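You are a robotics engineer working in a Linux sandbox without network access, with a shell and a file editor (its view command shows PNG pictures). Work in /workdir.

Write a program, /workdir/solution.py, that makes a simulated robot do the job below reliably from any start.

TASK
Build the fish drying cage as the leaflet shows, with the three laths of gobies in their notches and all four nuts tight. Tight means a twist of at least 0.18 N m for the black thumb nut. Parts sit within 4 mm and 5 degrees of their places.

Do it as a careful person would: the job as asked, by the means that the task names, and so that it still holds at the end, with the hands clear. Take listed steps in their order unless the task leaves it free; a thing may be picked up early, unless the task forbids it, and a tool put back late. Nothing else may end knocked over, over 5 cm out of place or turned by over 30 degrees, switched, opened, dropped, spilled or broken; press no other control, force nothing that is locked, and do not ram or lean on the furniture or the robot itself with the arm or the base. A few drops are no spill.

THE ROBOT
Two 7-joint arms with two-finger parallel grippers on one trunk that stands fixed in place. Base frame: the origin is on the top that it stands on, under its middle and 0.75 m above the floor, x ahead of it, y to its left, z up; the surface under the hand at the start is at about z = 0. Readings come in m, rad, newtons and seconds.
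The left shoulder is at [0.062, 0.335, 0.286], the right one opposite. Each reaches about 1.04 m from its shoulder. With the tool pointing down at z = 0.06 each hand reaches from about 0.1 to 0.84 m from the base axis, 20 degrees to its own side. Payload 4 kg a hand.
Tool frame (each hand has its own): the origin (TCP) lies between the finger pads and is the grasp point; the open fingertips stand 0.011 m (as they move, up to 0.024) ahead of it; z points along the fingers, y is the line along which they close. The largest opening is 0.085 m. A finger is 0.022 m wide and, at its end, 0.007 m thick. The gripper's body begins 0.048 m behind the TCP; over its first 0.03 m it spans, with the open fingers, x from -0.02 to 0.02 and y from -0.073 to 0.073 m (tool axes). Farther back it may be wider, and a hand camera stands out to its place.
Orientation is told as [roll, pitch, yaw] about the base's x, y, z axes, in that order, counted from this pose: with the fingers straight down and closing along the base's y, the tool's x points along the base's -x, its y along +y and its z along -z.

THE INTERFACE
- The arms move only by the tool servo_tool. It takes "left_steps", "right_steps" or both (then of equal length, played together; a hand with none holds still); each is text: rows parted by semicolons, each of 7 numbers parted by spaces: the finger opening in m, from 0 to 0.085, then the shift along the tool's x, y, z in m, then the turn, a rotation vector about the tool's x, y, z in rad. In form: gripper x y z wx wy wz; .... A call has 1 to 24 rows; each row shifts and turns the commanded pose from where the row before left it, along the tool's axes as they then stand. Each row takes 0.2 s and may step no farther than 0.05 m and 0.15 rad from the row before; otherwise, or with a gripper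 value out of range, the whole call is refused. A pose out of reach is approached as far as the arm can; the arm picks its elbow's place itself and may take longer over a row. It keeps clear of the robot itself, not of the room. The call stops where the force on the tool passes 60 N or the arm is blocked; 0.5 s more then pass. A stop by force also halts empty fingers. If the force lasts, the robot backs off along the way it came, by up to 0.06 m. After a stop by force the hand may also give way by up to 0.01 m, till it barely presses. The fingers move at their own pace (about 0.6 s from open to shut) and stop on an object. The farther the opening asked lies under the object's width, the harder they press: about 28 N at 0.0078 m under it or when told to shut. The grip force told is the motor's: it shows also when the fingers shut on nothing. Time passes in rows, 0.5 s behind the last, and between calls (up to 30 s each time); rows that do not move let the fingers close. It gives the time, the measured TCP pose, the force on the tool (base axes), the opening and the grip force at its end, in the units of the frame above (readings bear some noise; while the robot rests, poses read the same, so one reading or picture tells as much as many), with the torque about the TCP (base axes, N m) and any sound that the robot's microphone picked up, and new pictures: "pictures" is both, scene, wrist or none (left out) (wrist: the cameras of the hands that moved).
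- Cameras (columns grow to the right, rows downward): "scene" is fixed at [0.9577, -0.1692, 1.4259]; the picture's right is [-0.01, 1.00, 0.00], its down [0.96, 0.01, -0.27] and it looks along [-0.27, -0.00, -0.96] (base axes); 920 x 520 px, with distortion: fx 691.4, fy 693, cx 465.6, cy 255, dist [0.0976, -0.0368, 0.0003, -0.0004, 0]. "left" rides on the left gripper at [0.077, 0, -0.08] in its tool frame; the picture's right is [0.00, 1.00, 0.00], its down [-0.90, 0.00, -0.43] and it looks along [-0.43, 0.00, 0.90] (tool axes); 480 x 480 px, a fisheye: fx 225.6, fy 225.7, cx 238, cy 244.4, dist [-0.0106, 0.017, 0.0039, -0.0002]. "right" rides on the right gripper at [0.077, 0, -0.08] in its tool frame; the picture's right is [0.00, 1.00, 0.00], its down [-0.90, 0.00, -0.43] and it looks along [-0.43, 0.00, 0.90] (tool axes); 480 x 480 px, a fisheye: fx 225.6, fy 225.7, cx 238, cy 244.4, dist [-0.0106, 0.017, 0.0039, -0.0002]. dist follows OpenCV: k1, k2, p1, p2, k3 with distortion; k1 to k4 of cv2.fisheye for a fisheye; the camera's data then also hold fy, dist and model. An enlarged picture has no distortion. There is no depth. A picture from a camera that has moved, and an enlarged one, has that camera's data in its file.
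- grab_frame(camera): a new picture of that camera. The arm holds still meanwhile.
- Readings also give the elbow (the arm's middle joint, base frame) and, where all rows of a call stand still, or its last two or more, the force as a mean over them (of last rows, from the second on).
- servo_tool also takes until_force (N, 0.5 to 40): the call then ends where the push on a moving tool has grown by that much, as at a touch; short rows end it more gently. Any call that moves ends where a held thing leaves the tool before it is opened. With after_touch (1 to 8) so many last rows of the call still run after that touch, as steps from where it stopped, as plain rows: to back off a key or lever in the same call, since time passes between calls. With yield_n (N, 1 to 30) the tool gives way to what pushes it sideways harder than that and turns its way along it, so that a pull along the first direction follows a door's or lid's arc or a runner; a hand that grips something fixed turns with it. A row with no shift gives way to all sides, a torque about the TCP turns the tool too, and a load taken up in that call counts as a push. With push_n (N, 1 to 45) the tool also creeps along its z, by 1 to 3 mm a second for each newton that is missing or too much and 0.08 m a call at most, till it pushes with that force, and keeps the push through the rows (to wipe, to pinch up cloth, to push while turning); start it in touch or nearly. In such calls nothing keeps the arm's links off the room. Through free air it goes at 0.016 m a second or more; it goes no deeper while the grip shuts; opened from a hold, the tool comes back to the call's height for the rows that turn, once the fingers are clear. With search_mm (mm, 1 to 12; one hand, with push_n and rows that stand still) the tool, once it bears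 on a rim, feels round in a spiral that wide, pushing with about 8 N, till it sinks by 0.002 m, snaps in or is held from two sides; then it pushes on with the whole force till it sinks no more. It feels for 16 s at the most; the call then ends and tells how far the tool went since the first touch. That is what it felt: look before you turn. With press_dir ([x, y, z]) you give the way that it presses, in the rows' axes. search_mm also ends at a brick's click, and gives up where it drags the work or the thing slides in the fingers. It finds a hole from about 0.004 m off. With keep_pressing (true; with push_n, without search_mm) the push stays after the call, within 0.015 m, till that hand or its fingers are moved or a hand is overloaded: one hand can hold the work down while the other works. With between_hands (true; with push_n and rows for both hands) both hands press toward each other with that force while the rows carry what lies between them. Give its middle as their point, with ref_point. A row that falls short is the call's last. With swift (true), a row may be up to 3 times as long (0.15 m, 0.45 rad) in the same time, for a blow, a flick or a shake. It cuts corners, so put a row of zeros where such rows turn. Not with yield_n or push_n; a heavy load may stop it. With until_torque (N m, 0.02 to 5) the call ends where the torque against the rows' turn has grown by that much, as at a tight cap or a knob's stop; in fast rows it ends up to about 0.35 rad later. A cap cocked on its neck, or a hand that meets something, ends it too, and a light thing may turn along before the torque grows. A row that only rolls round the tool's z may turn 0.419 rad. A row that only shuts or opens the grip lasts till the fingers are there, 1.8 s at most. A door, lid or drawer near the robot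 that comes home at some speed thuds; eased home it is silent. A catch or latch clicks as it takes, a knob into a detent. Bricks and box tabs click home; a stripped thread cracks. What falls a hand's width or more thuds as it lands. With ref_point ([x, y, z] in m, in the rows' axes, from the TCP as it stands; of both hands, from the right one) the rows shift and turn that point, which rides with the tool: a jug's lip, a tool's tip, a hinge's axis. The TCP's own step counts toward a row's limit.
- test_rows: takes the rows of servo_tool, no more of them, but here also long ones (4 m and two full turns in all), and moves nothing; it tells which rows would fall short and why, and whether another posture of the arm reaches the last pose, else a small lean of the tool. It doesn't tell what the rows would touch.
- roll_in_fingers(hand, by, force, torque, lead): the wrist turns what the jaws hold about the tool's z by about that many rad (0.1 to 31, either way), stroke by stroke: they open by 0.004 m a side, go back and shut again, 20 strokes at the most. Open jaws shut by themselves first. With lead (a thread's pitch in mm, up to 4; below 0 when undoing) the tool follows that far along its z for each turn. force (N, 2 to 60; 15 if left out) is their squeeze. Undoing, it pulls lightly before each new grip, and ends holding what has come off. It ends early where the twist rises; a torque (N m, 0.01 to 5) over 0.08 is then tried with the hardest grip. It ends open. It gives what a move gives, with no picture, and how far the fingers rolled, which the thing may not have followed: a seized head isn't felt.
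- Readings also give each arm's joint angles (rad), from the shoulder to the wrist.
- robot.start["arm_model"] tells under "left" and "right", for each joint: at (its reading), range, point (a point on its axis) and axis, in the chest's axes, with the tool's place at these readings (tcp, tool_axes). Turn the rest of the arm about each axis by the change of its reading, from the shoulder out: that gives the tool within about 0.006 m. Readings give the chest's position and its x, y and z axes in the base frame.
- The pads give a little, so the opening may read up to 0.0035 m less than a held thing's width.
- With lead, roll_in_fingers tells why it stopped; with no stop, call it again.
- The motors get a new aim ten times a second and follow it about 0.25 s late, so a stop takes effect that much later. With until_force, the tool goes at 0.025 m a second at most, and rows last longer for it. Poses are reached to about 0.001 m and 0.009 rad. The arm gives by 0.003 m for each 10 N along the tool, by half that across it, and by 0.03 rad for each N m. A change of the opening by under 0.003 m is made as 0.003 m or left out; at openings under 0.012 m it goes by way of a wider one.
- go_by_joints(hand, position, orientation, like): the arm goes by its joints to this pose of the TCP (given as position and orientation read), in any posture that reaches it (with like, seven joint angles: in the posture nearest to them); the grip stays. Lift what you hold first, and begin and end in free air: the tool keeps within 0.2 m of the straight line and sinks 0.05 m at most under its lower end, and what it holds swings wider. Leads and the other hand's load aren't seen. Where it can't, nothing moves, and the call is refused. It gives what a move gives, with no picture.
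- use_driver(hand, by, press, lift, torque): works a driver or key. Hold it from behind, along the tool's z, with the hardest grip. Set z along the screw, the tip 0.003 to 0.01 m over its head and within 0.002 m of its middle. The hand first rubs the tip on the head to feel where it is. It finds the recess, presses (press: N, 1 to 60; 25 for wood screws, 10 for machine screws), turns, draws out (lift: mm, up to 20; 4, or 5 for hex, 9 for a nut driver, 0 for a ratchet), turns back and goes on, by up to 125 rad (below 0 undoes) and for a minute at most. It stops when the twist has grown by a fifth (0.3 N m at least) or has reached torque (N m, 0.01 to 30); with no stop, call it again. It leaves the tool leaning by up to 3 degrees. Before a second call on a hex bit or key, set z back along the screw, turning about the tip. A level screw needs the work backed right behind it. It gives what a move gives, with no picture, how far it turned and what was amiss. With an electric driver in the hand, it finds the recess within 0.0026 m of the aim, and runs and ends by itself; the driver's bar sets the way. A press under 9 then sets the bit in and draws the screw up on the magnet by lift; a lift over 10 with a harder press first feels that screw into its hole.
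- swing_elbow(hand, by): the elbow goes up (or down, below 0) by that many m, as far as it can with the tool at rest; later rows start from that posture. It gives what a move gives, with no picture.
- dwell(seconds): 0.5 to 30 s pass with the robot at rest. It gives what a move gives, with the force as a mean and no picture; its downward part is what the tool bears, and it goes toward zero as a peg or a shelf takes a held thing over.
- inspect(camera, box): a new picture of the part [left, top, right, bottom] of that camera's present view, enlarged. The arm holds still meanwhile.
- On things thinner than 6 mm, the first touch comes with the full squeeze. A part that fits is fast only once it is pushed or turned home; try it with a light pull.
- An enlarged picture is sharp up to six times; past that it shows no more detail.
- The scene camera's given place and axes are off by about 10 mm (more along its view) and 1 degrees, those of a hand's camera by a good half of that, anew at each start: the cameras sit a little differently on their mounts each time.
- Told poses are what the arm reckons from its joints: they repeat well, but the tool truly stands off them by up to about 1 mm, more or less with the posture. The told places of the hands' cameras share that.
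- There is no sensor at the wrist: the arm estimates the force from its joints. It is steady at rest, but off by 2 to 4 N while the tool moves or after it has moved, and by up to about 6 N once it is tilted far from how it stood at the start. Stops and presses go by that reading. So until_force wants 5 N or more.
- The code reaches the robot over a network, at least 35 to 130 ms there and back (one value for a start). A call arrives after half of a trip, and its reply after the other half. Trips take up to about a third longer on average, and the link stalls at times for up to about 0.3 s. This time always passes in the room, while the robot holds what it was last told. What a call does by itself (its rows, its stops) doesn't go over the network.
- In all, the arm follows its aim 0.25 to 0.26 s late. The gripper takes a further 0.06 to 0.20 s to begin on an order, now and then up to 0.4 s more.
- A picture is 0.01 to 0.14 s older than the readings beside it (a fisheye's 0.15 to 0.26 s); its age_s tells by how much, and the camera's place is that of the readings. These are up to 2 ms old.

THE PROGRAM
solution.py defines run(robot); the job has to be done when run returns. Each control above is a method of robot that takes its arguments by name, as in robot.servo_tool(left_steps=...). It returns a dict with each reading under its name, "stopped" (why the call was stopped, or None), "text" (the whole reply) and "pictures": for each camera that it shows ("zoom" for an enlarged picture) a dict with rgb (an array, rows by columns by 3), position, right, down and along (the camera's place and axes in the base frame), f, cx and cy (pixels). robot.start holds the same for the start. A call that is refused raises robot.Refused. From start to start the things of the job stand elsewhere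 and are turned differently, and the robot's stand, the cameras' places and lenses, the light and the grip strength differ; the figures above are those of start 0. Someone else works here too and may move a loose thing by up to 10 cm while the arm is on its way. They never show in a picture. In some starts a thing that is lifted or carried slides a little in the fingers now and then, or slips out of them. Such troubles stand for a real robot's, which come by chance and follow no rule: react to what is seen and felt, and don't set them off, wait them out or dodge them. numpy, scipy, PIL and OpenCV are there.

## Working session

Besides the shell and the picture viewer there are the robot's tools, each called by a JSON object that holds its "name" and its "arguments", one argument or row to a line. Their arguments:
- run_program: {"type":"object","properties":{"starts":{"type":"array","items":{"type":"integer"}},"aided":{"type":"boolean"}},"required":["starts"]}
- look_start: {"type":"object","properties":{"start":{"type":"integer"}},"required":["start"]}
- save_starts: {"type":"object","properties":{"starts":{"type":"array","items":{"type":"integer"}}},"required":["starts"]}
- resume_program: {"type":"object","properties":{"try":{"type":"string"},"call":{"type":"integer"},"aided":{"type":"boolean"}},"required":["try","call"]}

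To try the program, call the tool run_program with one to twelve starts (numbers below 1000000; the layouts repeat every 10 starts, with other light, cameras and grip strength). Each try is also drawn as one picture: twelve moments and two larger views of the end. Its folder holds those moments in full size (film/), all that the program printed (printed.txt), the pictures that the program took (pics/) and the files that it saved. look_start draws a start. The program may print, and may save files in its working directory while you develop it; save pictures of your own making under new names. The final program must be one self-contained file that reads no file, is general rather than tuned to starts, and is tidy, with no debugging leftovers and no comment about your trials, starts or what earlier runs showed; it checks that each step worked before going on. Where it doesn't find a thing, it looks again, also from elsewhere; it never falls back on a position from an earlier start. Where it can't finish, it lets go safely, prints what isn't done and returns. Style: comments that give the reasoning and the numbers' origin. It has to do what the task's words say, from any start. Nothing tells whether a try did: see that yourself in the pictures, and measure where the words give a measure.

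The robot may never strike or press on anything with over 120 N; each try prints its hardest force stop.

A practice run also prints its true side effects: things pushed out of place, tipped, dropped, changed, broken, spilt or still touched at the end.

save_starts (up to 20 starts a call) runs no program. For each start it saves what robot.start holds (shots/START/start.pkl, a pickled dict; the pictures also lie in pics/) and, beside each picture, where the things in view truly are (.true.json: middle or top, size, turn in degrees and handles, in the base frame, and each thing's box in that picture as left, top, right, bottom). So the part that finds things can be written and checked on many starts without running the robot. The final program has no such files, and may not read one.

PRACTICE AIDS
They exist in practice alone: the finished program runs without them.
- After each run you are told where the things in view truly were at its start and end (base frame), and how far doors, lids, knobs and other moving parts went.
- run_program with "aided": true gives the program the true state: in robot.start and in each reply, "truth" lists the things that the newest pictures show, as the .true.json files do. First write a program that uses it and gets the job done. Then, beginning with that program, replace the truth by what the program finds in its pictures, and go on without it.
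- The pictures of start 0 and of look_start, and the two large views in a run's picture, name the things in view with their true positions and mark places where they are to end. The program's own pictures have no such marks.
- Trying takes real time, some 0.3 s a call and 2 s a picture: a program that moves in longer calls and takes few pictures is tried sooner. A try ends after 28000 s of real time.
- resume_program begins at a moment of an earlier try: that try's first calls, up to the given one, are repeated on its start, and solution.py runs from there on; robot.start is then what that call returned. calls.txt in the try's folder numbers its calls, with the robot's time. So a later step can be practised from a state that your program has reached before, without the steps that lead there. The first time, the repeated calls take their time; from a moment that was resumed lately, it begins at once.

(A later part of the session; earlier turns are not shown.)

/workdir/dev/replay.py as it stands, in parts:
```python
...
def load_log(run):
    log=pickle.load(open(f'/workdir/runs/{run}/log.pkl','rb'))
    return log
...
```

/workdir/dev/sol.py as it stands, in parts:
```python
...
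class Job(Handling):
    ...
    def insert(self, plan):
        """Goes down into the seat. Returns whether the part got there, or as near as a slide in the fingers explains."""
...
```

View /tmp/a.png

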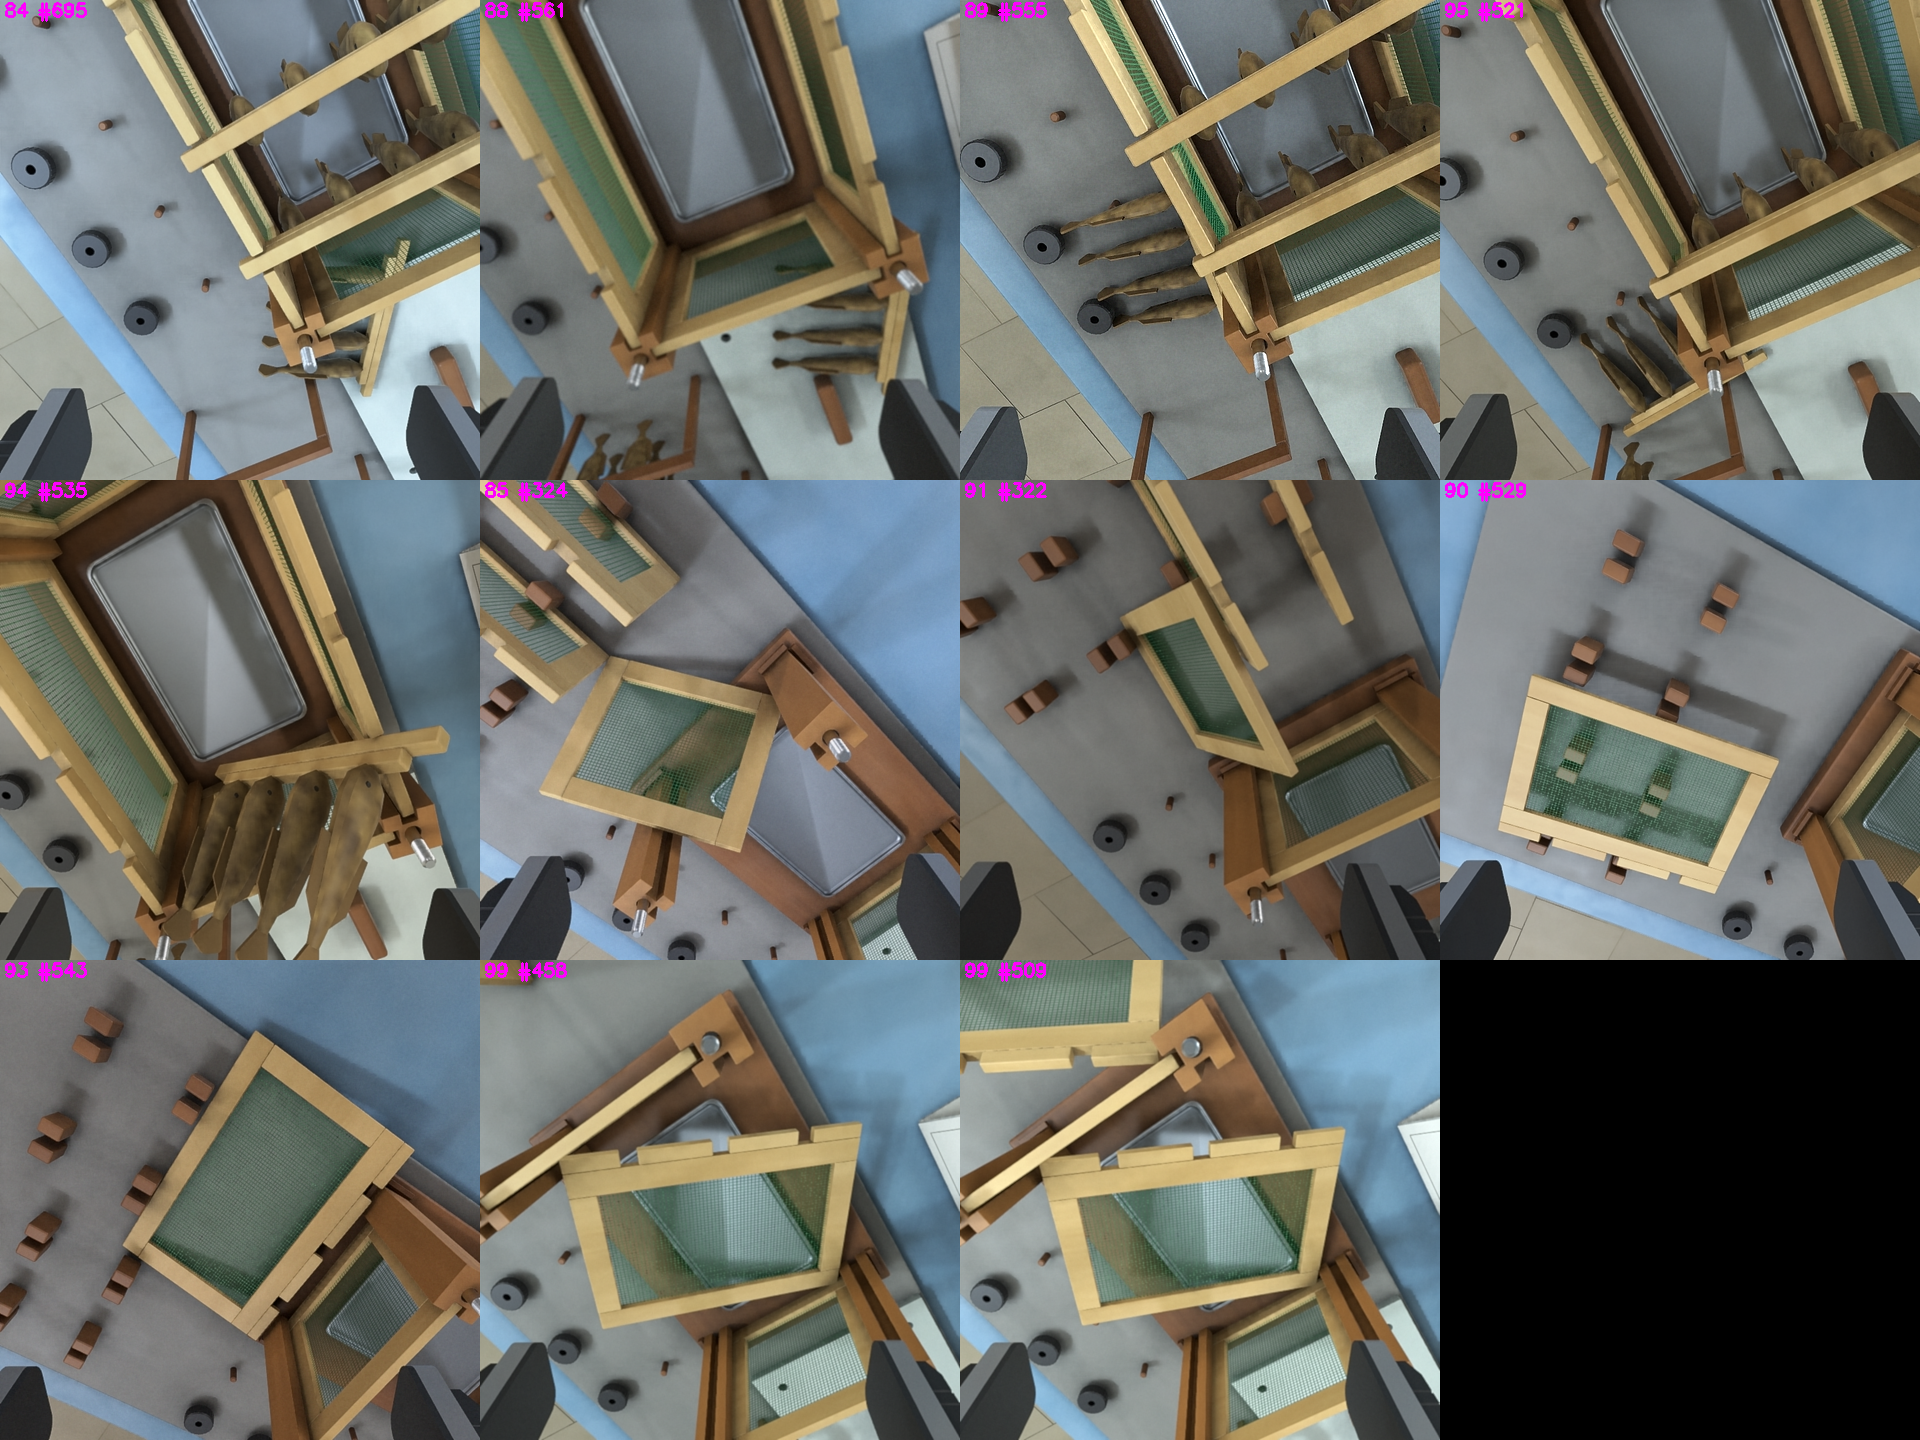

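```bash
cd /workdir; python3 - <<'E'
import sys; sys.path.insert(0,'dev')
from replay import *
import glob,re
n=0
for d in sorted(glob.glob('runs/01[3-9]*')):
    try: log=load_log(d[5:])
    except Exception: continue
    n+=1
    op={'left':1,'right':1}; pos={}; since={}
    for i,(nm,k,r) in enumerate(log):
        if 'left_opening' not in r: continue
        for h in op:
            o=r[h+'_opening']; g=r[h+'_gripper_force']
            st=k.get(h+'_steps'); ask=float(st.split(';')[-1].split()[0]) if st else None
            if op[h]>0.004 and since.get(h) and (ask==0 or st is None) and (o<0.0025 or 'left the tool' in (r.get('stopped') or '') and st):
                print(d[5:],i,nm[:5],h,'w %.0f'%(op[h]*1e3),'held %.0fs'%(r['t']-since[h][0]),'pick',np.round(np.array(since[h][1])*1e3),'from',np.round(np.array(pos[h])*1e3),'to',np.round(np.array(r[h+'_position'])*1e3),(r.get('stopped') or '')[:18], len(st.split(';')) if st else '')
                since[h]=None
            if ask==0 and o>0.004 and g>5 and not since.get(h): since[h]=(r['t'],r[h+'_position'])
            if ask or o<0.0025: since[h]=None
            op[h]=o; pos[h]=r[h+'_position']
print(n)
E
```

```text
014_start24 307 servo right w 8 held 4s pick [630. 104. 134.] from [630. 104. 169.] to [629. 104. 323.] stopped in row 5 ( 24
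014_start28 286 servo left w 8 held 6s pick [587. 110. 134.] from [586. 111. 169.] to [524. -15. 328.] stopped in row 12  23
015_start31 331 servo right w 6 held 2s pick [ 502. -265.  138.] from [ 502. -265.  138.] to [ 504. -265.  173.] stopped in row 4 ( 4
015_start32 613 servo left w 28 held 4s pick [670. 130.  35.] from [670. 129.  70.] to [670. 129. 154.] stopped in row 3 ( 15
016_start40 127 servo right w 8 held 2s pick [585. 110. 135.] from [585. 110. 135.] to [584. 110. 155.] stopped in row 5 ( 8
016_start41 304 servo left w 16 held 3s pick [460. 311.  45.] from [460. 311.  45.] to [460. 310.  74.] stopped in row 7 ( 8
016_start46 110 servo right w 6 held 29s pick [ 423. -265.  138.] from [ 500. -280.  450.] to [ 423. -265.  340.] stopped in row 16  22
016_start49 202 servo right w 6 held 4s pick [ 424. -465.  138.] from [ 424. -465.  138.] to [ 425. -465.  173.] stopped in row 9 ( 9
016_start52 160 servo left w 8 held 4s pick [585. 311. 134.] from [585. 311. 134.] to [585. 311. 170.] stopped in row 9 ( 9
017_start63 434 servo right w 8 held 3s pick [629. 105. 135.] from [629. 105. 135.] to [629. 105. 162.] stopped in row 7 ( 9
017_start64 390 servo left w 8 held 8s pick [585. 109. 135.] from [586. 110. 170.] to [ 474. -122.  257.] stopped in row 20  23
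018_start73 827 roll_ right w 28 held 94s pick [ 669. -141.   34.] from [ 407. -276.  210.] to [ 405. -276.  216.] the grip shut on n 
018_start81 501 servo right w 6 held 171s pick [ 503. -266.  138.] from [ 419. -581.  400.] to [ 477. -315.  381.] stopped in row 8 ( 19
019_start90 524 servo right w 6 held 6s pick [ 502. -465.  138.] from [ 504. -465.  172.] to [ 510. -408.  340.] stopped in row 11  24
019_start99 452 servo right w 6 held 3s pick [ 475. -176.  169.] from [ 475. -176.  169.] to [ 471. -177.  342.] stopped in row 6 ( 13
67
```

```bash
cd /workdir; cat > dev/slides.py <<'E'
import sys; sys.path.insert(0,'/workdir/dev')
from replay import *
import glob,collections
from scipy.spatial.transform import Rotation
N=collections.Counter(); F=collections.defaultdict(list)
for d in sorted(glob.glob('/workdir/runs/01[4-9]*')+glob.glob('/workdir/runs/02*')):
    run=d.split('/')[-1]
    try: log=load_log(run)
    except Exception: continue
    held={}; ev=[]; picks=0
    for i,(nm,k,r) in enumerate(log):
        if 'left_opening' not in r: continue
        for h in ('left','right'):
            st=k.get(h+'_steps'); ask=float(st.split(';')[-1].split()[0]) if st else None
            p=np.array(r[h+'_position']); R=Rotation.from_euler('xyz',r[h+'_orientation']).as_matrix()@np.diag([-1,1,-1]); o=r[h+'_opening']
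            T=r.get('truth') or []
            if ask==0 and o>0.004 and r[h+'_gripper_force']>5 and h not in held:
                c=[x for x in T if np.linalg.norm(np.array(x['centre'])-p)<0.1 and abs((R.T@(np.array(x['centre'])-p))[1])<0.014 and any(w in x['name'] for w in('post','panel','lath','nut','roof'))]
                if c:
                    x=min(c,key=lambda x:np.linalg.norm((R.T@(np.array(x['centre'])-p))[:2])); held[h]=[x['name'],R.T@(np.array(x['centre'])-p),r['t'],i]; N[x['name']]+=1; picks+=1; F[x['name']].append(r[h+'_gripper_force'])
                continue
            if h not in held: continue
            if ask or nm=='roll_in_fingers': del held[h]; continue
            name,rel,t0,i0=held[h]
            if o<0.003 or 'left the tool' in (r.get('stopped') or '') and st: ev.append(f"{name.split()[0] if 'panel' in name else name.split()[-1] if 'lath' not in name else 'lath'} OUT@{r['t']-t0:.0f}s(p{picks})"); del held[h]; continue
            c=[R.T@(np.array(x['centre'])-p) for x in T if x['name']==name]
            if not c or st is None: continue
            new=min(c,key=lambda v:np.linalg.norm(v-rel))
            if np.linalg.norm(new-rel)>0.04: continue
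            if new[2]-rel[2]>0.0028 and not r.get('stopped') and 'until_force' not in k or new[2]-rel[2]>0.004: ev.append(f"{name.split()[0] if 'panel' in name else name.split()[-1] if 'lath' not in name else 'lath'} {(new[2]-rel[2])*1e3:.0f}@{r['t']-t0:.0f}s(p{picks})")
            held[h][1]=new
    print(run[:3],run[9:],picks,'; '.join(ev)) if ev else None
print(N,{k:np.percentile(v,[0,50,100]).round() for k,v in F.items()})
E
python3 dev/slides.py
```

```text
014 23 6 post 3@5s(p1); short 5@8s(p5)
014 24 10 short 6@7s(p6); lath OUT@4s(p10)
014 27 13 roof 3@3s(p12)
014 28 9 short 5@7s(p6); lath OUT@6s(p9)
015 20 17 nut 4@5s(p17)
015 23 7 post 3@6s(p1); short 18@3s(p6)
015 27 8 post 3@7s(p3); short 6@7s(p6)
015 29 19 lath 35@3s(p18); lath 28@4s(p18)
015 31 8 post 3@7s(p4); long OUT@2s(p8)
015 32 14 long 4@6s(p7); long 4@6s(p8); lath 6@7s(p10); nut OUT@4s(p14)
016 40 6 lath OUT@2s(p4)
016 41 10 roof OUT@3s(p10)
016 45 9 short 5@21s(p5); lath 11@3s(p8)
016 46 3 long OUT@29s(p3)
016 49 10 long OUT@4s(p7)
016 50 6 lath 3@8s(p3); lath 4@34s(p3)
016 52 6 lath OUT@4s(p5)
017 62 7 post 4@8s(p4)
017 63 15 lath OUT@3s(p10); lath 7@11s(p12); roof 4@32s(p14)
017 64 11 long 13@4s(p8); lath OUT@8s(p9); lath 4@20s(p10)
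017 65 15 lath 4@9s(p10); roof 4@41s(p13); roof 6@52s(p13); roof 5@43s(p14); roof 7@70s(p14)
017 70 14 post 12@4s(p1); lath 3@9s(p11); roof 6@46s(p12)
018 72 21 lath 5@8s(p11)
018 73 21 long 5@9s(p7); long 4@11s(p8)
018 74 11 post 3@7s(p2); long 5@9s(p8); lath 6@21s(p11)
018 75 15 long 4@9s(p7)
018 78 11 post 20@4s(p1); short 5@22s(p6); lath 6@8s(p9)
018 81 8 long 11@4s(p8); long 3@8s(p8); long OUT@171s(p8)
018 83 14 short 6@9s(p5); short 4@8s(p6)
019 90 12 long OUT@6s(p12)
019 91 7 short 6@8s(p5); short 6@5s(p6)
019 92 20 post 13@3s(p3); post 15@4s(p4); short 3@8s(p7)
019 99 11 long OUT@3s(p10); long 16@4s(p11)
Counter({'grooved post': 262, 'short gauze panel': 137, 'lath of gobies': 133, 'long gauze panel': 121, 'black thumb nut': 78, 'cage roof': 56}) {'grooved post': array([19., 31., 44.]), 'short gauze panel': array([18., 30., 42.]), 'long gauze panel': array([19., 31., 44.]), 'lath of gobies': array([21., 31., 44.]), 'cage roof': array([20., 26., 42.]), 'black thumb nut': array([20., 31., 41.])}
```

```bash
cd /workdir; ls; wc -l src/*; cat build.sh; cat dev/hook.py; cat dev/exp_slip.py; cat dev/exp_job.py
```

```text
build.sh
dev
pics
runs
shots
solution.py
src
start0
    82 src/10_head.py
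   247 src/20_shapes.py
   229 src/30_vision.py
   186 src/40_search.py
   234 src/45_stray.py
   227 src/50_arms.py
   206 src/60_bench.py
   258 src/70_plan.py
   175 src/75_hands.py
   363 src/80_job.py
  2207 total
#!/bin/bash
# usage: build.sh [dev/experiment.py]   (no argument: the clean program)
cd /workdir
cat src/*.py > dev/sol.py
if [ -n "$1" ]; then cat src/*.py dev/hook.py "$@" > solution.py; else cat src/*.py | grep -v '# DEBUG$' > solution.py; fi
python3 -c "import ast;ast.parse(open('/workdir/solution.py').read())" && wc -l solution.py


# ======================= development hook (not part of the final program)
import pickle as _pickle, time as _time, traceback as _tb
class _Logged:
    def __init__(s, robot):
        s._r = robot; s.start = robot.start; s.Refused = robot.Refused; s.log = [("start", {}, s._strip(robot.start))]; s.t0=_time.time(); s.spent={}; s.first=s.log[0][2]; s.offset=0; s.t=0
    def _strip(s, r):
        r = dict(r)
        if r.get("pictures"):
            r["pictures"] = {c: dict(p, rgb=cv2.imencode(".png", np.asarray(p["rgb"]))[1]) for c, p in r["pictures"].items()}
        return r
    def __getattr__(s, name):
        f = getattr(s._r, name)
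        def g(**k):
            t=_time.time()
            try: r = f(**k)
            except s.Refused as e:
                s.log.append((name, k, {"refused": str(e)})); print("REFUSED", name, e); raise
            s.spent[name]=s.spent.get(name,0)+_time.time()-t
            s.log.append((name, k, s._strip(r))); s.t=r.get('t',s.t)
            if r.get("stopped") or name in ("roll_in_fingers",) or "search_mm" in k or "sound" in r["text"].lower():
                note("   call", len(s.log)-1, name, "STOP", str(r.get("stopped")).replace("the force on the tool changed by as much as was asked; the commanded pose now lies on the row's line, as far along as the tool got","touch"), "|", " / ".join(l for l in r["text"].split("\n") if not l.startswith(("left_","right_","chest","left joints","right joints","stopped in")))[:400])
            return r
        return g
def _wrap(fn):
    def run(robot):
        L = _Logged(robot)
        try: fn(L)
        except Exception: note(_tb.format_exc()); print(_tb.format_exc().strip().split('\n')[-1][:200])
        finally:
            import os; note("cwd", os.getcwd())
            _pickle.dump(L.log, open("log.pkl", "wb")); open("notes.txt", "w").write("\n".join(NOTES)+"\n")
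            print("real s", round(_time.time()-L.t0), "cpu", round(_time.process_time()), {k:round(v) for k,v in L.spent.items()}, "calls", len(L.log))
    return run
def _draw(view, bodies, blockers, up=1.25):
    im = cv2.resize(view.rgb.astype(np.uint8), None, fx=up, fy=up, interpolation=cv2.INTER_CUBIC)
    for c in contours([view], bodies, blockers):
        off, st = c.nearest_edges(0.3e-3); ok = (np.abs(off) < np.maximum(1, 0.5e-3 * c.scale)) & (st > FAINT)
        for u, cr, o in zip(c.pixels, c.crease, ok):
            cv2.circle(im, tuple(int(a) for a in np.round(((u + .5) * up - .5) * 16)), 13, ((0, 255, 0) if not cr else (0, 200, 255)) if o else (255, 0, 0), -1, cv2.LINE_AA, 4)
    return im
def SHOW(job, views, bodies, label):
    im = np.hstack([_draw(v, bodies, getattr(job, "bench", job).bodies()) for v in views[:6]])
    cv2.imwrite("v%04d_%s.jpg" % (int(job.rig.count()[1:]), label), im[..., ::-1], [cv2.IMWRITE_JPEG_QUALITY, 88])
def SNAP(job, task=None):
    if not job.bench.base: return
    parts = job.bench.kit; L = job.rig.robot; H = job.rig.hands
    def pl(p): return (H.index(p.hand), parts.index(p.part), top_grasps(p.part.kind).index(p.grasp), p.variant, (p.seen, p.tight, p.final, p.tries))
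    st = dict(start=L.first, bench={k: v for k, v in job.bench.__dict__.items() if isinstance(v, (float, np.ndarray))}, hands=[(h.camera.pose, h.aim, h.grip) for h in H],
              parts=[(p.kind, p.place(), p.lost, p.strayed) for p in parts], holders=[(h.pose, h.shape.boxes) for h in job.bench.holders],
              loads=[h.load and (parts.index(h.load.part), all_grasps(h.load.part.kind).index(h.load.grasp), h.load.pose, h.load.home) for h in H],
              seats=[[pl(s.plan) if s.plan else None for s in step] for step in job.steps])
    n = len(L.log) - 1 + L.offset
    _pickle.dump(st, open("state%04d.pkl" % n, "wb")); note("== state", n, "t", job.rig.robot.t, task[0].__name__ if task else "")
def _load(job, st):
    H = job.rig.hands
    for h, (c, a, g) in zip(H, st["hands"]): h.camera.pose, h.aim, h.grip = c, a, g
    b = job.bench; b.__dict__.update(st["bench"]); b.kit = [Part(v[0], v[1]) for v in st["parts"]]; b.holders = []
    for p, v in zip(b.kit, st["parts"]):
        if v[2:]: p.lost, p.strayed = v[2:]
    b.base = b.of_kind("base")[0]
    for T, boxes in st["holders"]:
        sh = Shape(); sh.boxes = list(boxes / MM); b.holders.append(Body("holder", T, shape=sh.finish()))
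    for h, v in zip(H, st.get("loads", ())):
        if v:
            p = b.kit[v[0]]; h.load = Hold(h, p, all_grasps(p.kind)[v[1]]); h.load.pose, h.load.home = v[2:]
    for step, S in zip(job.steps, st["seats"]):
        for s, v in zip(step, S):
            if v:
                p = b.kit[v[1]]
                if isinstance(v[2], dict): g = min(top_grasps(p.kind), key=lambda g: np.abs(g.pose - v[2]["pose"]).sum()); flags = (True, False, False, 0)
                else: g, flags = top_grasps(p.kind)[v[2]], v[4]
                s.plan = q = Plan(H[v[0]], p, g, s, v[3]); p.attach(b.base); q.seen, q.tight, q.final, q.tries = flags
def _start():
    import os, re
    return int(re.search(r"start(\d+)", os.getcwd()).group(1))
def _drop(job, hand, poses, row):
    """Follows the poses and lets go in mid-move at the given row, as a slip would."""
    rig, hold = job.rig, hand.load
    row = min(row, len(poses) - 1); poses = (poses + poses[-1:] * 2)[:row + 2]
    text = hand.steps(poses[:row]); hand.grip = hold.grasp.opening + 0.01; text += "; " + hand.steps(poses[row:])
    r = rig.call("servo_tool", **{hand.name + "_steps": text})
    if r["stopped"]: hand.aim = hand.pose
    hand.load = None; hold.part.lose(); rig.call("dwell", seconds=1.5)
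    note("DROP", rig.count(), hold.part.kind, "row", row, "at", hold.part.pose[:3, 3] * 1e3)
def _resume(robot, run, n):
    st = _pickle.load(open("/workdir/runs/%s/state%04d.pkl" % (run, n), "rb"))
    robot.first = st["start"]; robot.offset = n
    robot.start = dict(st["start"], pictures={c: dict(p, rgb=cv2.imdecode(p["rgb"], 1)) for c, p in st["start"]["pictures"].items()})
    job = Job(robot); job.rig.call("dwell", seconds=0.5); _load(job, st)
    return job
def _exp(robot):
    n = _start(); rng = np.random.default_rng(n)
    job = Job(robot); rig, bench = job.rig, job.bench
    todo = {str(k): int(rng.integers(KIT[str(k)] if k != "nut" else 2)) for k in KINDS(n, rng)}; note("TODO", todo); seen = {}
    carry, insert = job.carry_over, job.insert
    def carry_over(hand, pose, height):
        part = hand.load.part
        order = seen.setdefault(part.kind, [])
        if part not in order: order.append(part)
        if todo.get(part.kind) == order.index(part):
            del todo[part.kind]
            target, safe = hand.load.tool_for(pose), bench.clearance(part) - pose[2, 3]
            end = hand.within_reach(raised(target, max(height, safe)))
            poses = hand.poses_along([hand.within_reach(raised(T, max(target[2, 3] + safe - T[2, 3], 0))) for T in (hand.aim, end)] + [end], 0.045)[:22]
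            _drop(job, hand, poses, int(rng.integers(1, len(poses))))
            raise Trouble(f"forced drop of the {part.kind}")
        carry(hand, pose, height)
    job.carry_over = carry_over
    afresh = {"short panel", "long panel"} if AFRESH else set()
    def insert2(plan):
        if plan.part.kind in afresh:
            afresh.remove(plan.part.kind); note("FORCED MISS"); return False
        return insert(plan)
    job.insert = insert2
    def screw(plan): plan.tight = True
    job.screw = screw
    nxt = job.next_task
    def next_task():
        t = nxt()
        if t and (t[0] == job.tighten or t[0] == job.fill and t[1][0].kind == "nut" and ("nut" not in todo and not any(p.strayed for p in bench.kit if p.kind == "nut" and p not in job.cage()))): return None
        return t
    job.next_task = next_task
    job.build(); SNAP(job); job.finish()
AFRESH = True
def KINDS(n, rng): return [["post", "lath", "nut"], ["short panel", "roof", "nut"], ["long panel", "nut"], ["post", "long panel"], ["short panel", "lath"], ["lath", "roof"]][n % 6]
run = _wrap(_exp)
run=_wrap(run)
```

```bash
cd /workdir; cat src/10_head.py src/20_shapes.py
```

```text
"""Builds the fish drying cage with two arms, guided by the hand cameras."""
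import functools
import heapq
import itertools

import cv2
import numpy as np
from scipy.ndimage import gaussian_filter1d, maximum_filter, maximum_filter1d
from scipy.optimize import linear_sum_assignment
from scipy.spatial.transform import Rotation

MM = 1e-3
PI = np.pi
np.set_printoptions(precision=1, suppress=True, linewidth=200)  # DEBUG
NOTES = []  # DEBUG
def note(*a): NOTES.append(" ".join(str(x) for x in a))  # DEBUG


# ---------------------------------------------------------------- rigid motions (4 x 4 matrices)

def frame(position=(0, 0, 0), axes=None):
    T = np.eye(4)
    T[:3, 3] = position
    if axes is not None:
        T[:3, :3] = axes
    return T


def shift(x=0.0, y=0.0, z=0.0):
    return frame((x, y, z))


def turn(x=0.0, y=0.0, z=0.0):
    return frame(axes=Rotation.from_rotvec([x, y, z]).as_matrix())


def twist(v):
    """A shift (first three numbers) and a rotation vector (last three) as one motion."""
    return shift(*v[:3]) @ turn(*v[3:])


def motions(shifts, turns):
    """Many motions at once, from their shifts and rotation vectors."""
    T = np.tile(np.eye(4), (len(turns), 1, 1))
    T[:, :3, :3], T[:, :3, 3] = Rotation.from_rotvec(turns).as_matrix(), shifts
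    return T


def untwist(T):
    return np.r_[T[:3, 3], Rotation.from_matrix(T[:3, :3]).as_rotvec()]


def inverse(T):
    return frame(-T[:3, :3].T @ T[:3, 3], T[:3, :3].T)


def apply(T, points):
    return np.asarray(points) @ T[:3, :3].T + T[:3, 3]


def unit(v):
    return v / (np.linalg.norm(v, axis=-1, keepdims=True) + 1e-12)


def wrap(angle):
    return (angle + PI) % (2 * PI) - PI


def heading(T):
    """The direction of a frame's x axis seen from above."""
    return np.arctan2(T[1, 0], T[0, 0])


DOWN = turn(y=PI)  # the tool's axes at orientation [0, 0, 0]: fingers straight down


def looking_down(x, y, z, yaw):
    return shift(x, y, z) @ turn(z=yaw) @ DOWN


def raised(T, height):
    return shift(z=height) @ T


# ---------------------------------------------------------------- the kit's parts
# Sizes are in mm, measured by triangulation in enlarged pictures of the parts. A part's origin is the
# middle of the face that it rests on, its x runs along its length and its z points up.

class Shape:
    """Edges that a picture can show (sampled every mm), and boxes that hide or block what is behind them."""

    def __init__(self):
        self.boxes, self.rows = [], []

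    def edge(self, points, tangent, face_a, face_b, radius):
        """An edge between two faces (given by their outward normals), rounded with a radius."""
        count = len(points)
        columns = [np.broadcast_to(v, (count, 3)) for v in (points, tangent, face_a, face_b)]
        self.rows.append(np.c_[(*columns, np.full(count, radius), np.full(count, len(self.rows)), np.arange(count))])

    def line(self, start, end, face_a, face_b, radius):
        length = np.linalg.norm(end - start)
        along = np.arange(0.8 + radius, length - 0.8 - radius, 1.0)[:, None]
        self.edge(start + along * (end - start) / length, (end - start) / length, face_a, face_b, radius)

    def ring(self, centre, diameter, hole=False, radius=0.0, up=1):
        angle = np.linspace(0, 2 * PI, max(20, int(PI * diameter)), endpoint=False)
        out = np.c_[np.cos(angle), np.sin(angle), 0 * angle]
        self.edge(centre + out * diameter / 2, np.cross([0, 0, 1], out), [0, 0, up], -out if hole else out, radius)

    def rod(self, x, y, low, high, diameter):
        """A round bar has no faces: it is an edge rounded with its own radius, once for each flank."""
        for way in (1, -1):
            self.edge([(x, y, z) for z in np.arange(low, high)], [0, 0, way], [0, 0, 0], [0, 0, 0], diameter / 2)

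    def prism(self, outline, low, high, radius=0.4, axes=(0, 1, 2), hole=False, foot=True):
        """An outline (anticlockwise, in the first two of the axes) drawn out along the third axis."""
        def point(a, b, c):
            return np.array([a, b, c], float)[np.argsort(axes)]

        corners = np.array(outline, float)
        sides = unit(np.roll(corners, -1, 0) - corners)
        sign = -1 if hole else 1
        normals = [point(sign * s[1], -sign * s[0], 0) for s in sides]
        for i, (a, b) in enumerate(zip(corners, np.roll(corners, -1, 0))):
            self.line(point(*a, high), point(*b, high), point(0, 0, 1), normals[i], radius)
            if foot:
                self.line(point(*a, low), point(*b, low), point(0, 0, -1), normals[i], radius)
            if sign * (sides[i - 1, 0] * sides[i, 1] - sides[i - 1, 1] * sides[i, 0]) > 0:
                self.line(point(*a, low), point(*a, high), normals[i - 1], normals[i], radius)

    def box(self, a, b):
        self.boxes.append([np.minimum(a, b), np.maximum(a, b)])

    def block(self, length, width, low, high, radius=0.4, foot=True):
        x, y = length / 2, width / 2
        self.box((-x, -y, low), (x, y, high))
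        self.prism([(-x, -y), (x, -y), (x, y), (-x, y)], low, high, radius, foot=foot)

    def finish(self):
        table = np.vstack(self.rows) if self.rows else np.zeros((0, 15))
        self.points, self.radius = table[:, 0:3] * MM, table[:, 12] * MM
        self.tangent, self.face_a, self.face_b = table[:, 3:6], table[:, 6:9], table[:, 9:12]
        self.edge_id, self.rank = table[:, 13].astype(int), table[:, 14].astype(int)
        self.boxes = np.array(self.boxes, float) * MM
        low, high = self.boxes[:, 0].min(0), self.boxes[:, 1].max(0)
        self.corners = np.array(list(itertools.product(*zip(low, high))))
        self.middle, self.reach = (low + high) / 2, np.linalg.norm(high - low) / 2
        return self


CORNERS = [(100, 65), (-100, 65), (-100, -65), (100, -65)]  # the rods, from the base's middle
BOARD, ROD_TIP = 20, 158  # the base's thickness, and how far the rods stand above it
TRAY = 144, 88, 10  # the drip tray in the middle of the base: length, width and the height of its rim
POST_HEIGHT, PANEL_HEIGHT, ROOF_THICKNESS, NUT_HEIGHT = 135, 133, 8, 16
NOTCHES, NOTCH_WIDTH, NOTCH_DEPTH = (55, 0, -55), 10.6, 9
RACK_HEIGHT = 107  # the laths' rack above the mat


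def base_shape():
    """Its origin is the middle of the board's top, which the cage stands on."""
    s = Shape()
    s.block(244, 174, -BOARD, 0, radius=1.5)
    x, y = TRAY[0] / 2, TRAY[1] / 2
    for way in (1, -1):
        s.box((-x, way * (y - 4), 0), (x, way * y, TRAY[2]))
        s.box((way * (x - 4), -y, 0), (way * x, y, TRAY[2]))
    for x, y in CORNERS:
        # Near the board the steel mirrors the wood and shows no edge.
        s.rod(x, y, 25, ROD_TIP - 3, 6)
        s.ring((x, y, ROD_TIP), 6, radius=0.7)
        s.box((x - 2.2, y - 2.2, 0), (x + 2.2, y + 2.2, ROD_TIP))
    return s.finish()


def post_shape():
    """24 mm square with a 7.4 mm bore; the grooves, 7.4 mm wide and 6 mm deep, face +x and +y."""
    s = Shape()
    a, g, d, h = 12, 3.7, 6, POST_HEIGHT
    s.prism([(-a, -a), (a, -a), (a, -g), (d, -g), (d, g), (a, g), (a, a), (g, a), (g, d), (-g, d), (-g, a), (-a, a)], 0, h)
    s.ring((0, 0, h), 7.4, hole=True)
    s.ring((0, 0, 0), 7.4, hole=True, up=-1)
    for low, high in (((-a, -a), (d, d)), ((d, -a), (a, -g)), ((-a, d), (-g, a)), ((g, g), (a, a))):
        s.box((*low, 0), (*high, h))
    return s.finish()


def panel_shape(length, notches):
    """A frame of 16 mm bars, 6 mm thick; a long panel's top bar is higher by the depth of its notches."""
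    s = Shape()
    a, h, bar, t = length / 2, PANEL_HEIGHT, 16, 3
    floor = h - NOTCH_DEPTH if notches else h
    steps = [a] + [x + way * NOTCH_WIDTH / 2 for x in notches for way in (1, -1)] + [-a]
    top = [(a, h)]
    for right, left in zip(steps[1:-1:2], steps[2:-1:2]):
        top += [(right, h), (right, floor), (left, floor), (left, h)]
    s.prism([(-a, 0), (a, 0), *top, (-a, h)], -t, t, axes=(0, 2, 1))
    s.prism([(bar - a, bar), (a - bar, bar), (a - bar, floor - bar), (bar - a, floor - bar)], -t, t, axes=(0, 2, 1), hole=True)
    for right, left in zip(steps[::2], steps[1::2]):
        s.box((left, -t, floor - bar), (right, t, h))
    for low, high in (((-a, floor - bar), (a, floor)), ((-a, 0), (a, bar)), ((-a, 0), (bar - a, floor)), ((a - bar, 0), (a, floor))):
        s.box((low[0], -t, low[1]), (high[0], t, high[1]))
    s.box((-a, -0.5, 0), (a, 0.5, floor))  # the gauze: edges behind it are not trusted
    return s.finish()


def lath_shape():
    """An 8 mm square bar; a shorter one under it fits between the long panels and carries four fish."""
    s = Shape()
    s.prism([(-60, -7), (60, -7), (60, 0), (73.8, 0), (73.8, 8), (-73.8, 8), (-73.8, 0), (-60, 0)], -4, 4, axes=(0, 2, 1))
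    s.box((-74, -4, 0), (74, 4, 8))
    s.box((-60, -4, -7), (60, 4, 0))
    for x in (-42, -15, 15, 42):
        s.box((x - 6, -11, -98), (x + 6, 11, -15))
    return s.finish()


def roof_shape():
    s = Shape()
    s.block(244, 174, 0, ROOF_THICKNESS, radius=0.1)
    s.block(69, 15.6, ROOF_THICKNESS, 33, radius=2.5, foot=False)
    for x, y in CORNERS:
        s.ring((x, y, ROOF_THICKNESS), 9, hole=True)
    return s.finish()


def nut_shape():
    """A knurled head, 28 mm over its ribs, on a hub that goes down."""
    s = Shape()
    s.ring((0, 0, NUT_HEIGHT), 27.6, radius=1.2)
    s.ring((0, 0, 4.5), 27.6, radius=0.6, up=-1)
    s.ring((0, 0, 0), 16.8, radius=0.3, up=-1)
    for z, up in ((NUT_HEIGHT, 1), (0, -1)):
        s.ring((0, 0, z), 6.6, hole=True, up=up)
    for x, y in ((13, 4.5), (11.4, 7.6), (9.7, 9.7), (7.6, 11.4), (4.5, 13)):
        s.box((-x, -y, 4.5), (x, y, NUT_HEIGHT))
        s.box((-0.6 * x, -0.6 * y, 0), (0.6 * x, 0.6 * y, 5.5))
    return s.finish()


def holder_shape(kind):
    """What a waiting part rests on, roughly and in that part's frame: a peg, a stand or the laths' rack."""
    s = Shape()
    if kind == "post":
        s.box((-3.5, -3.5, 0), (3.5, 3.5, 22))
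    elif kind == "lath":
        for x, y in itertools.product((-66, 66), (-58, 58)):
            s.box((x - 5, 0, -8), (x + 5, 1.1 * y, 0))
            s.box((x - 5, y - 5, -RACK_HEIGHT), (x + 5, y + 5, 0))
    else:
        for x, y in itertools.product((-35, 35), (-9.5, 9.5)):
            s.box((x - 7, y - 5, 0), (x + 7, y + 5, 30))
    return s.finish()


def fingertip(opening):
    """How far the tips stand ahead of the TCP: they swing on 57 mm links, from 11 mm (open) to 24 mm."""
    return min(24 * MM, np.sqrt(0.057 ** 2 - (opening / 2 - 4.8 * MM) ** 2) - 31.8 * MM)


@functools.cache
def gripper_shape(opening, with_camera=False):
    """The hand in its tool frame. Only the wide-open pads get edges: there they always stand alike."""
    s = Shape()
    d, tip = opening / 2 / MM, fingertip(opening) / MM
    for way in (1, -1):
        s.box((-11.5, way * (d - 0.3), tip - 38), (11.5, way * (d + 7.5), tip + 0.5))
        s.box((-8, way * (d + 7), tip - 38), (8, way * (d + 12), tip - 5))
        s.box((-20, way * max(d - 7, 1), tip - 60), (20, way * (d + 33), tip - 36))
        s.box((-20, way * max(d / 2 - 6, 1), -85), (20, way * (d / 2 + 50), tip - 50))
        if d > 42:
            # The pad's face is 22 by 37.3 mm with 5 mm corners; a pale strip runs 1.4 to 6.5 mm behind it.
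            x, y, z = np.eye(3)
            s.line(-11 * x + way * d * y - 26 * z, -11 * x + way * d * y + 6 * z, -x, -way * y, 0)
            s.line(-6 * x + way * d * y + 11 * z, 6 * x + way * d * y + 11 * z, z, -way * y, 0)
            s.line(11 * x + way * (d + 1.4) * y - 26 * z, 11 * x + way * (d + 1.4) * y + 5 * z, x, x, 0)
            s.line(11 * x + way * (d + 6.5) * y - 26 * z, 11 * x + way * (d + 6.5) * y + 5 * z, x, x, 0)
            s.line(11 * x + way * (d + 1.4) * y - 26.3 * z, 11 * x + way * (d + 6.5) * y - 26.3 * z, x, x, 0)
    s.box((-22, -40, -80), (22, 40, -47))
    s.box((-55, -55, -320), (55, 55, -80))
    if with_camera:
        s.box((20, -25, -110), (100, 25, -60))
    return s.finish()


SHAPES = {"base": base_shape(), "post": post_shape(), "short panel": panel_shape(116, ()),
          "long panel": panel_shape(186, NOTCHES), "lath": lath_shape(), "roof": roof_shape(),
          "nut": nut_shape()}


def about_middle(kind, *rotation):
    return shift(*SHAPES[kind].middle) @ turn(*rotation) @ shift(*-SHAPES[kind].middle)


# The half turns that stand a part on its head and leave it the same.
FLIPS = {"post": about_middle("post", PI / np.sqrt(2), PI / np.sqrt(2)), "short panel": about_middle("short panel", PI)}


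class Body:
    """A thing with a pose in its parent's frame: a hand or the base, or (None) the robot's base frame."""

    def __init__(self, kind, pose, parent=None, shape=None):
        self.kind, self.pose, self.parent = kind, pose, parent
        self.shape = shape or SHAPES.get(kind)

    def chain(self, view=None):
        """The frames from the robot's base to this one; with a view, the hands as they stood for it."""
        link = view.hands.get(self, self) if view else self
        return (self.parent.chain(view) if self.parent else []) + [link]

    def place(self, view=None):
        T = np.eye(4)
        for link in self.chain(view):
            T = T @ link.pose
        return T

    def attach(self, parent):
        T = self.place()
        self.parent, self.pose = parent, inverse(parent.place()) @ T if parent else T


class Part(Body):
    """A part of the kit. While it is lost, its pose only tells where to begin to look for it."""

    lost = strayed = False

    def lose(self):
        self.attach(None)
        self.lost = self.strayed = True
```

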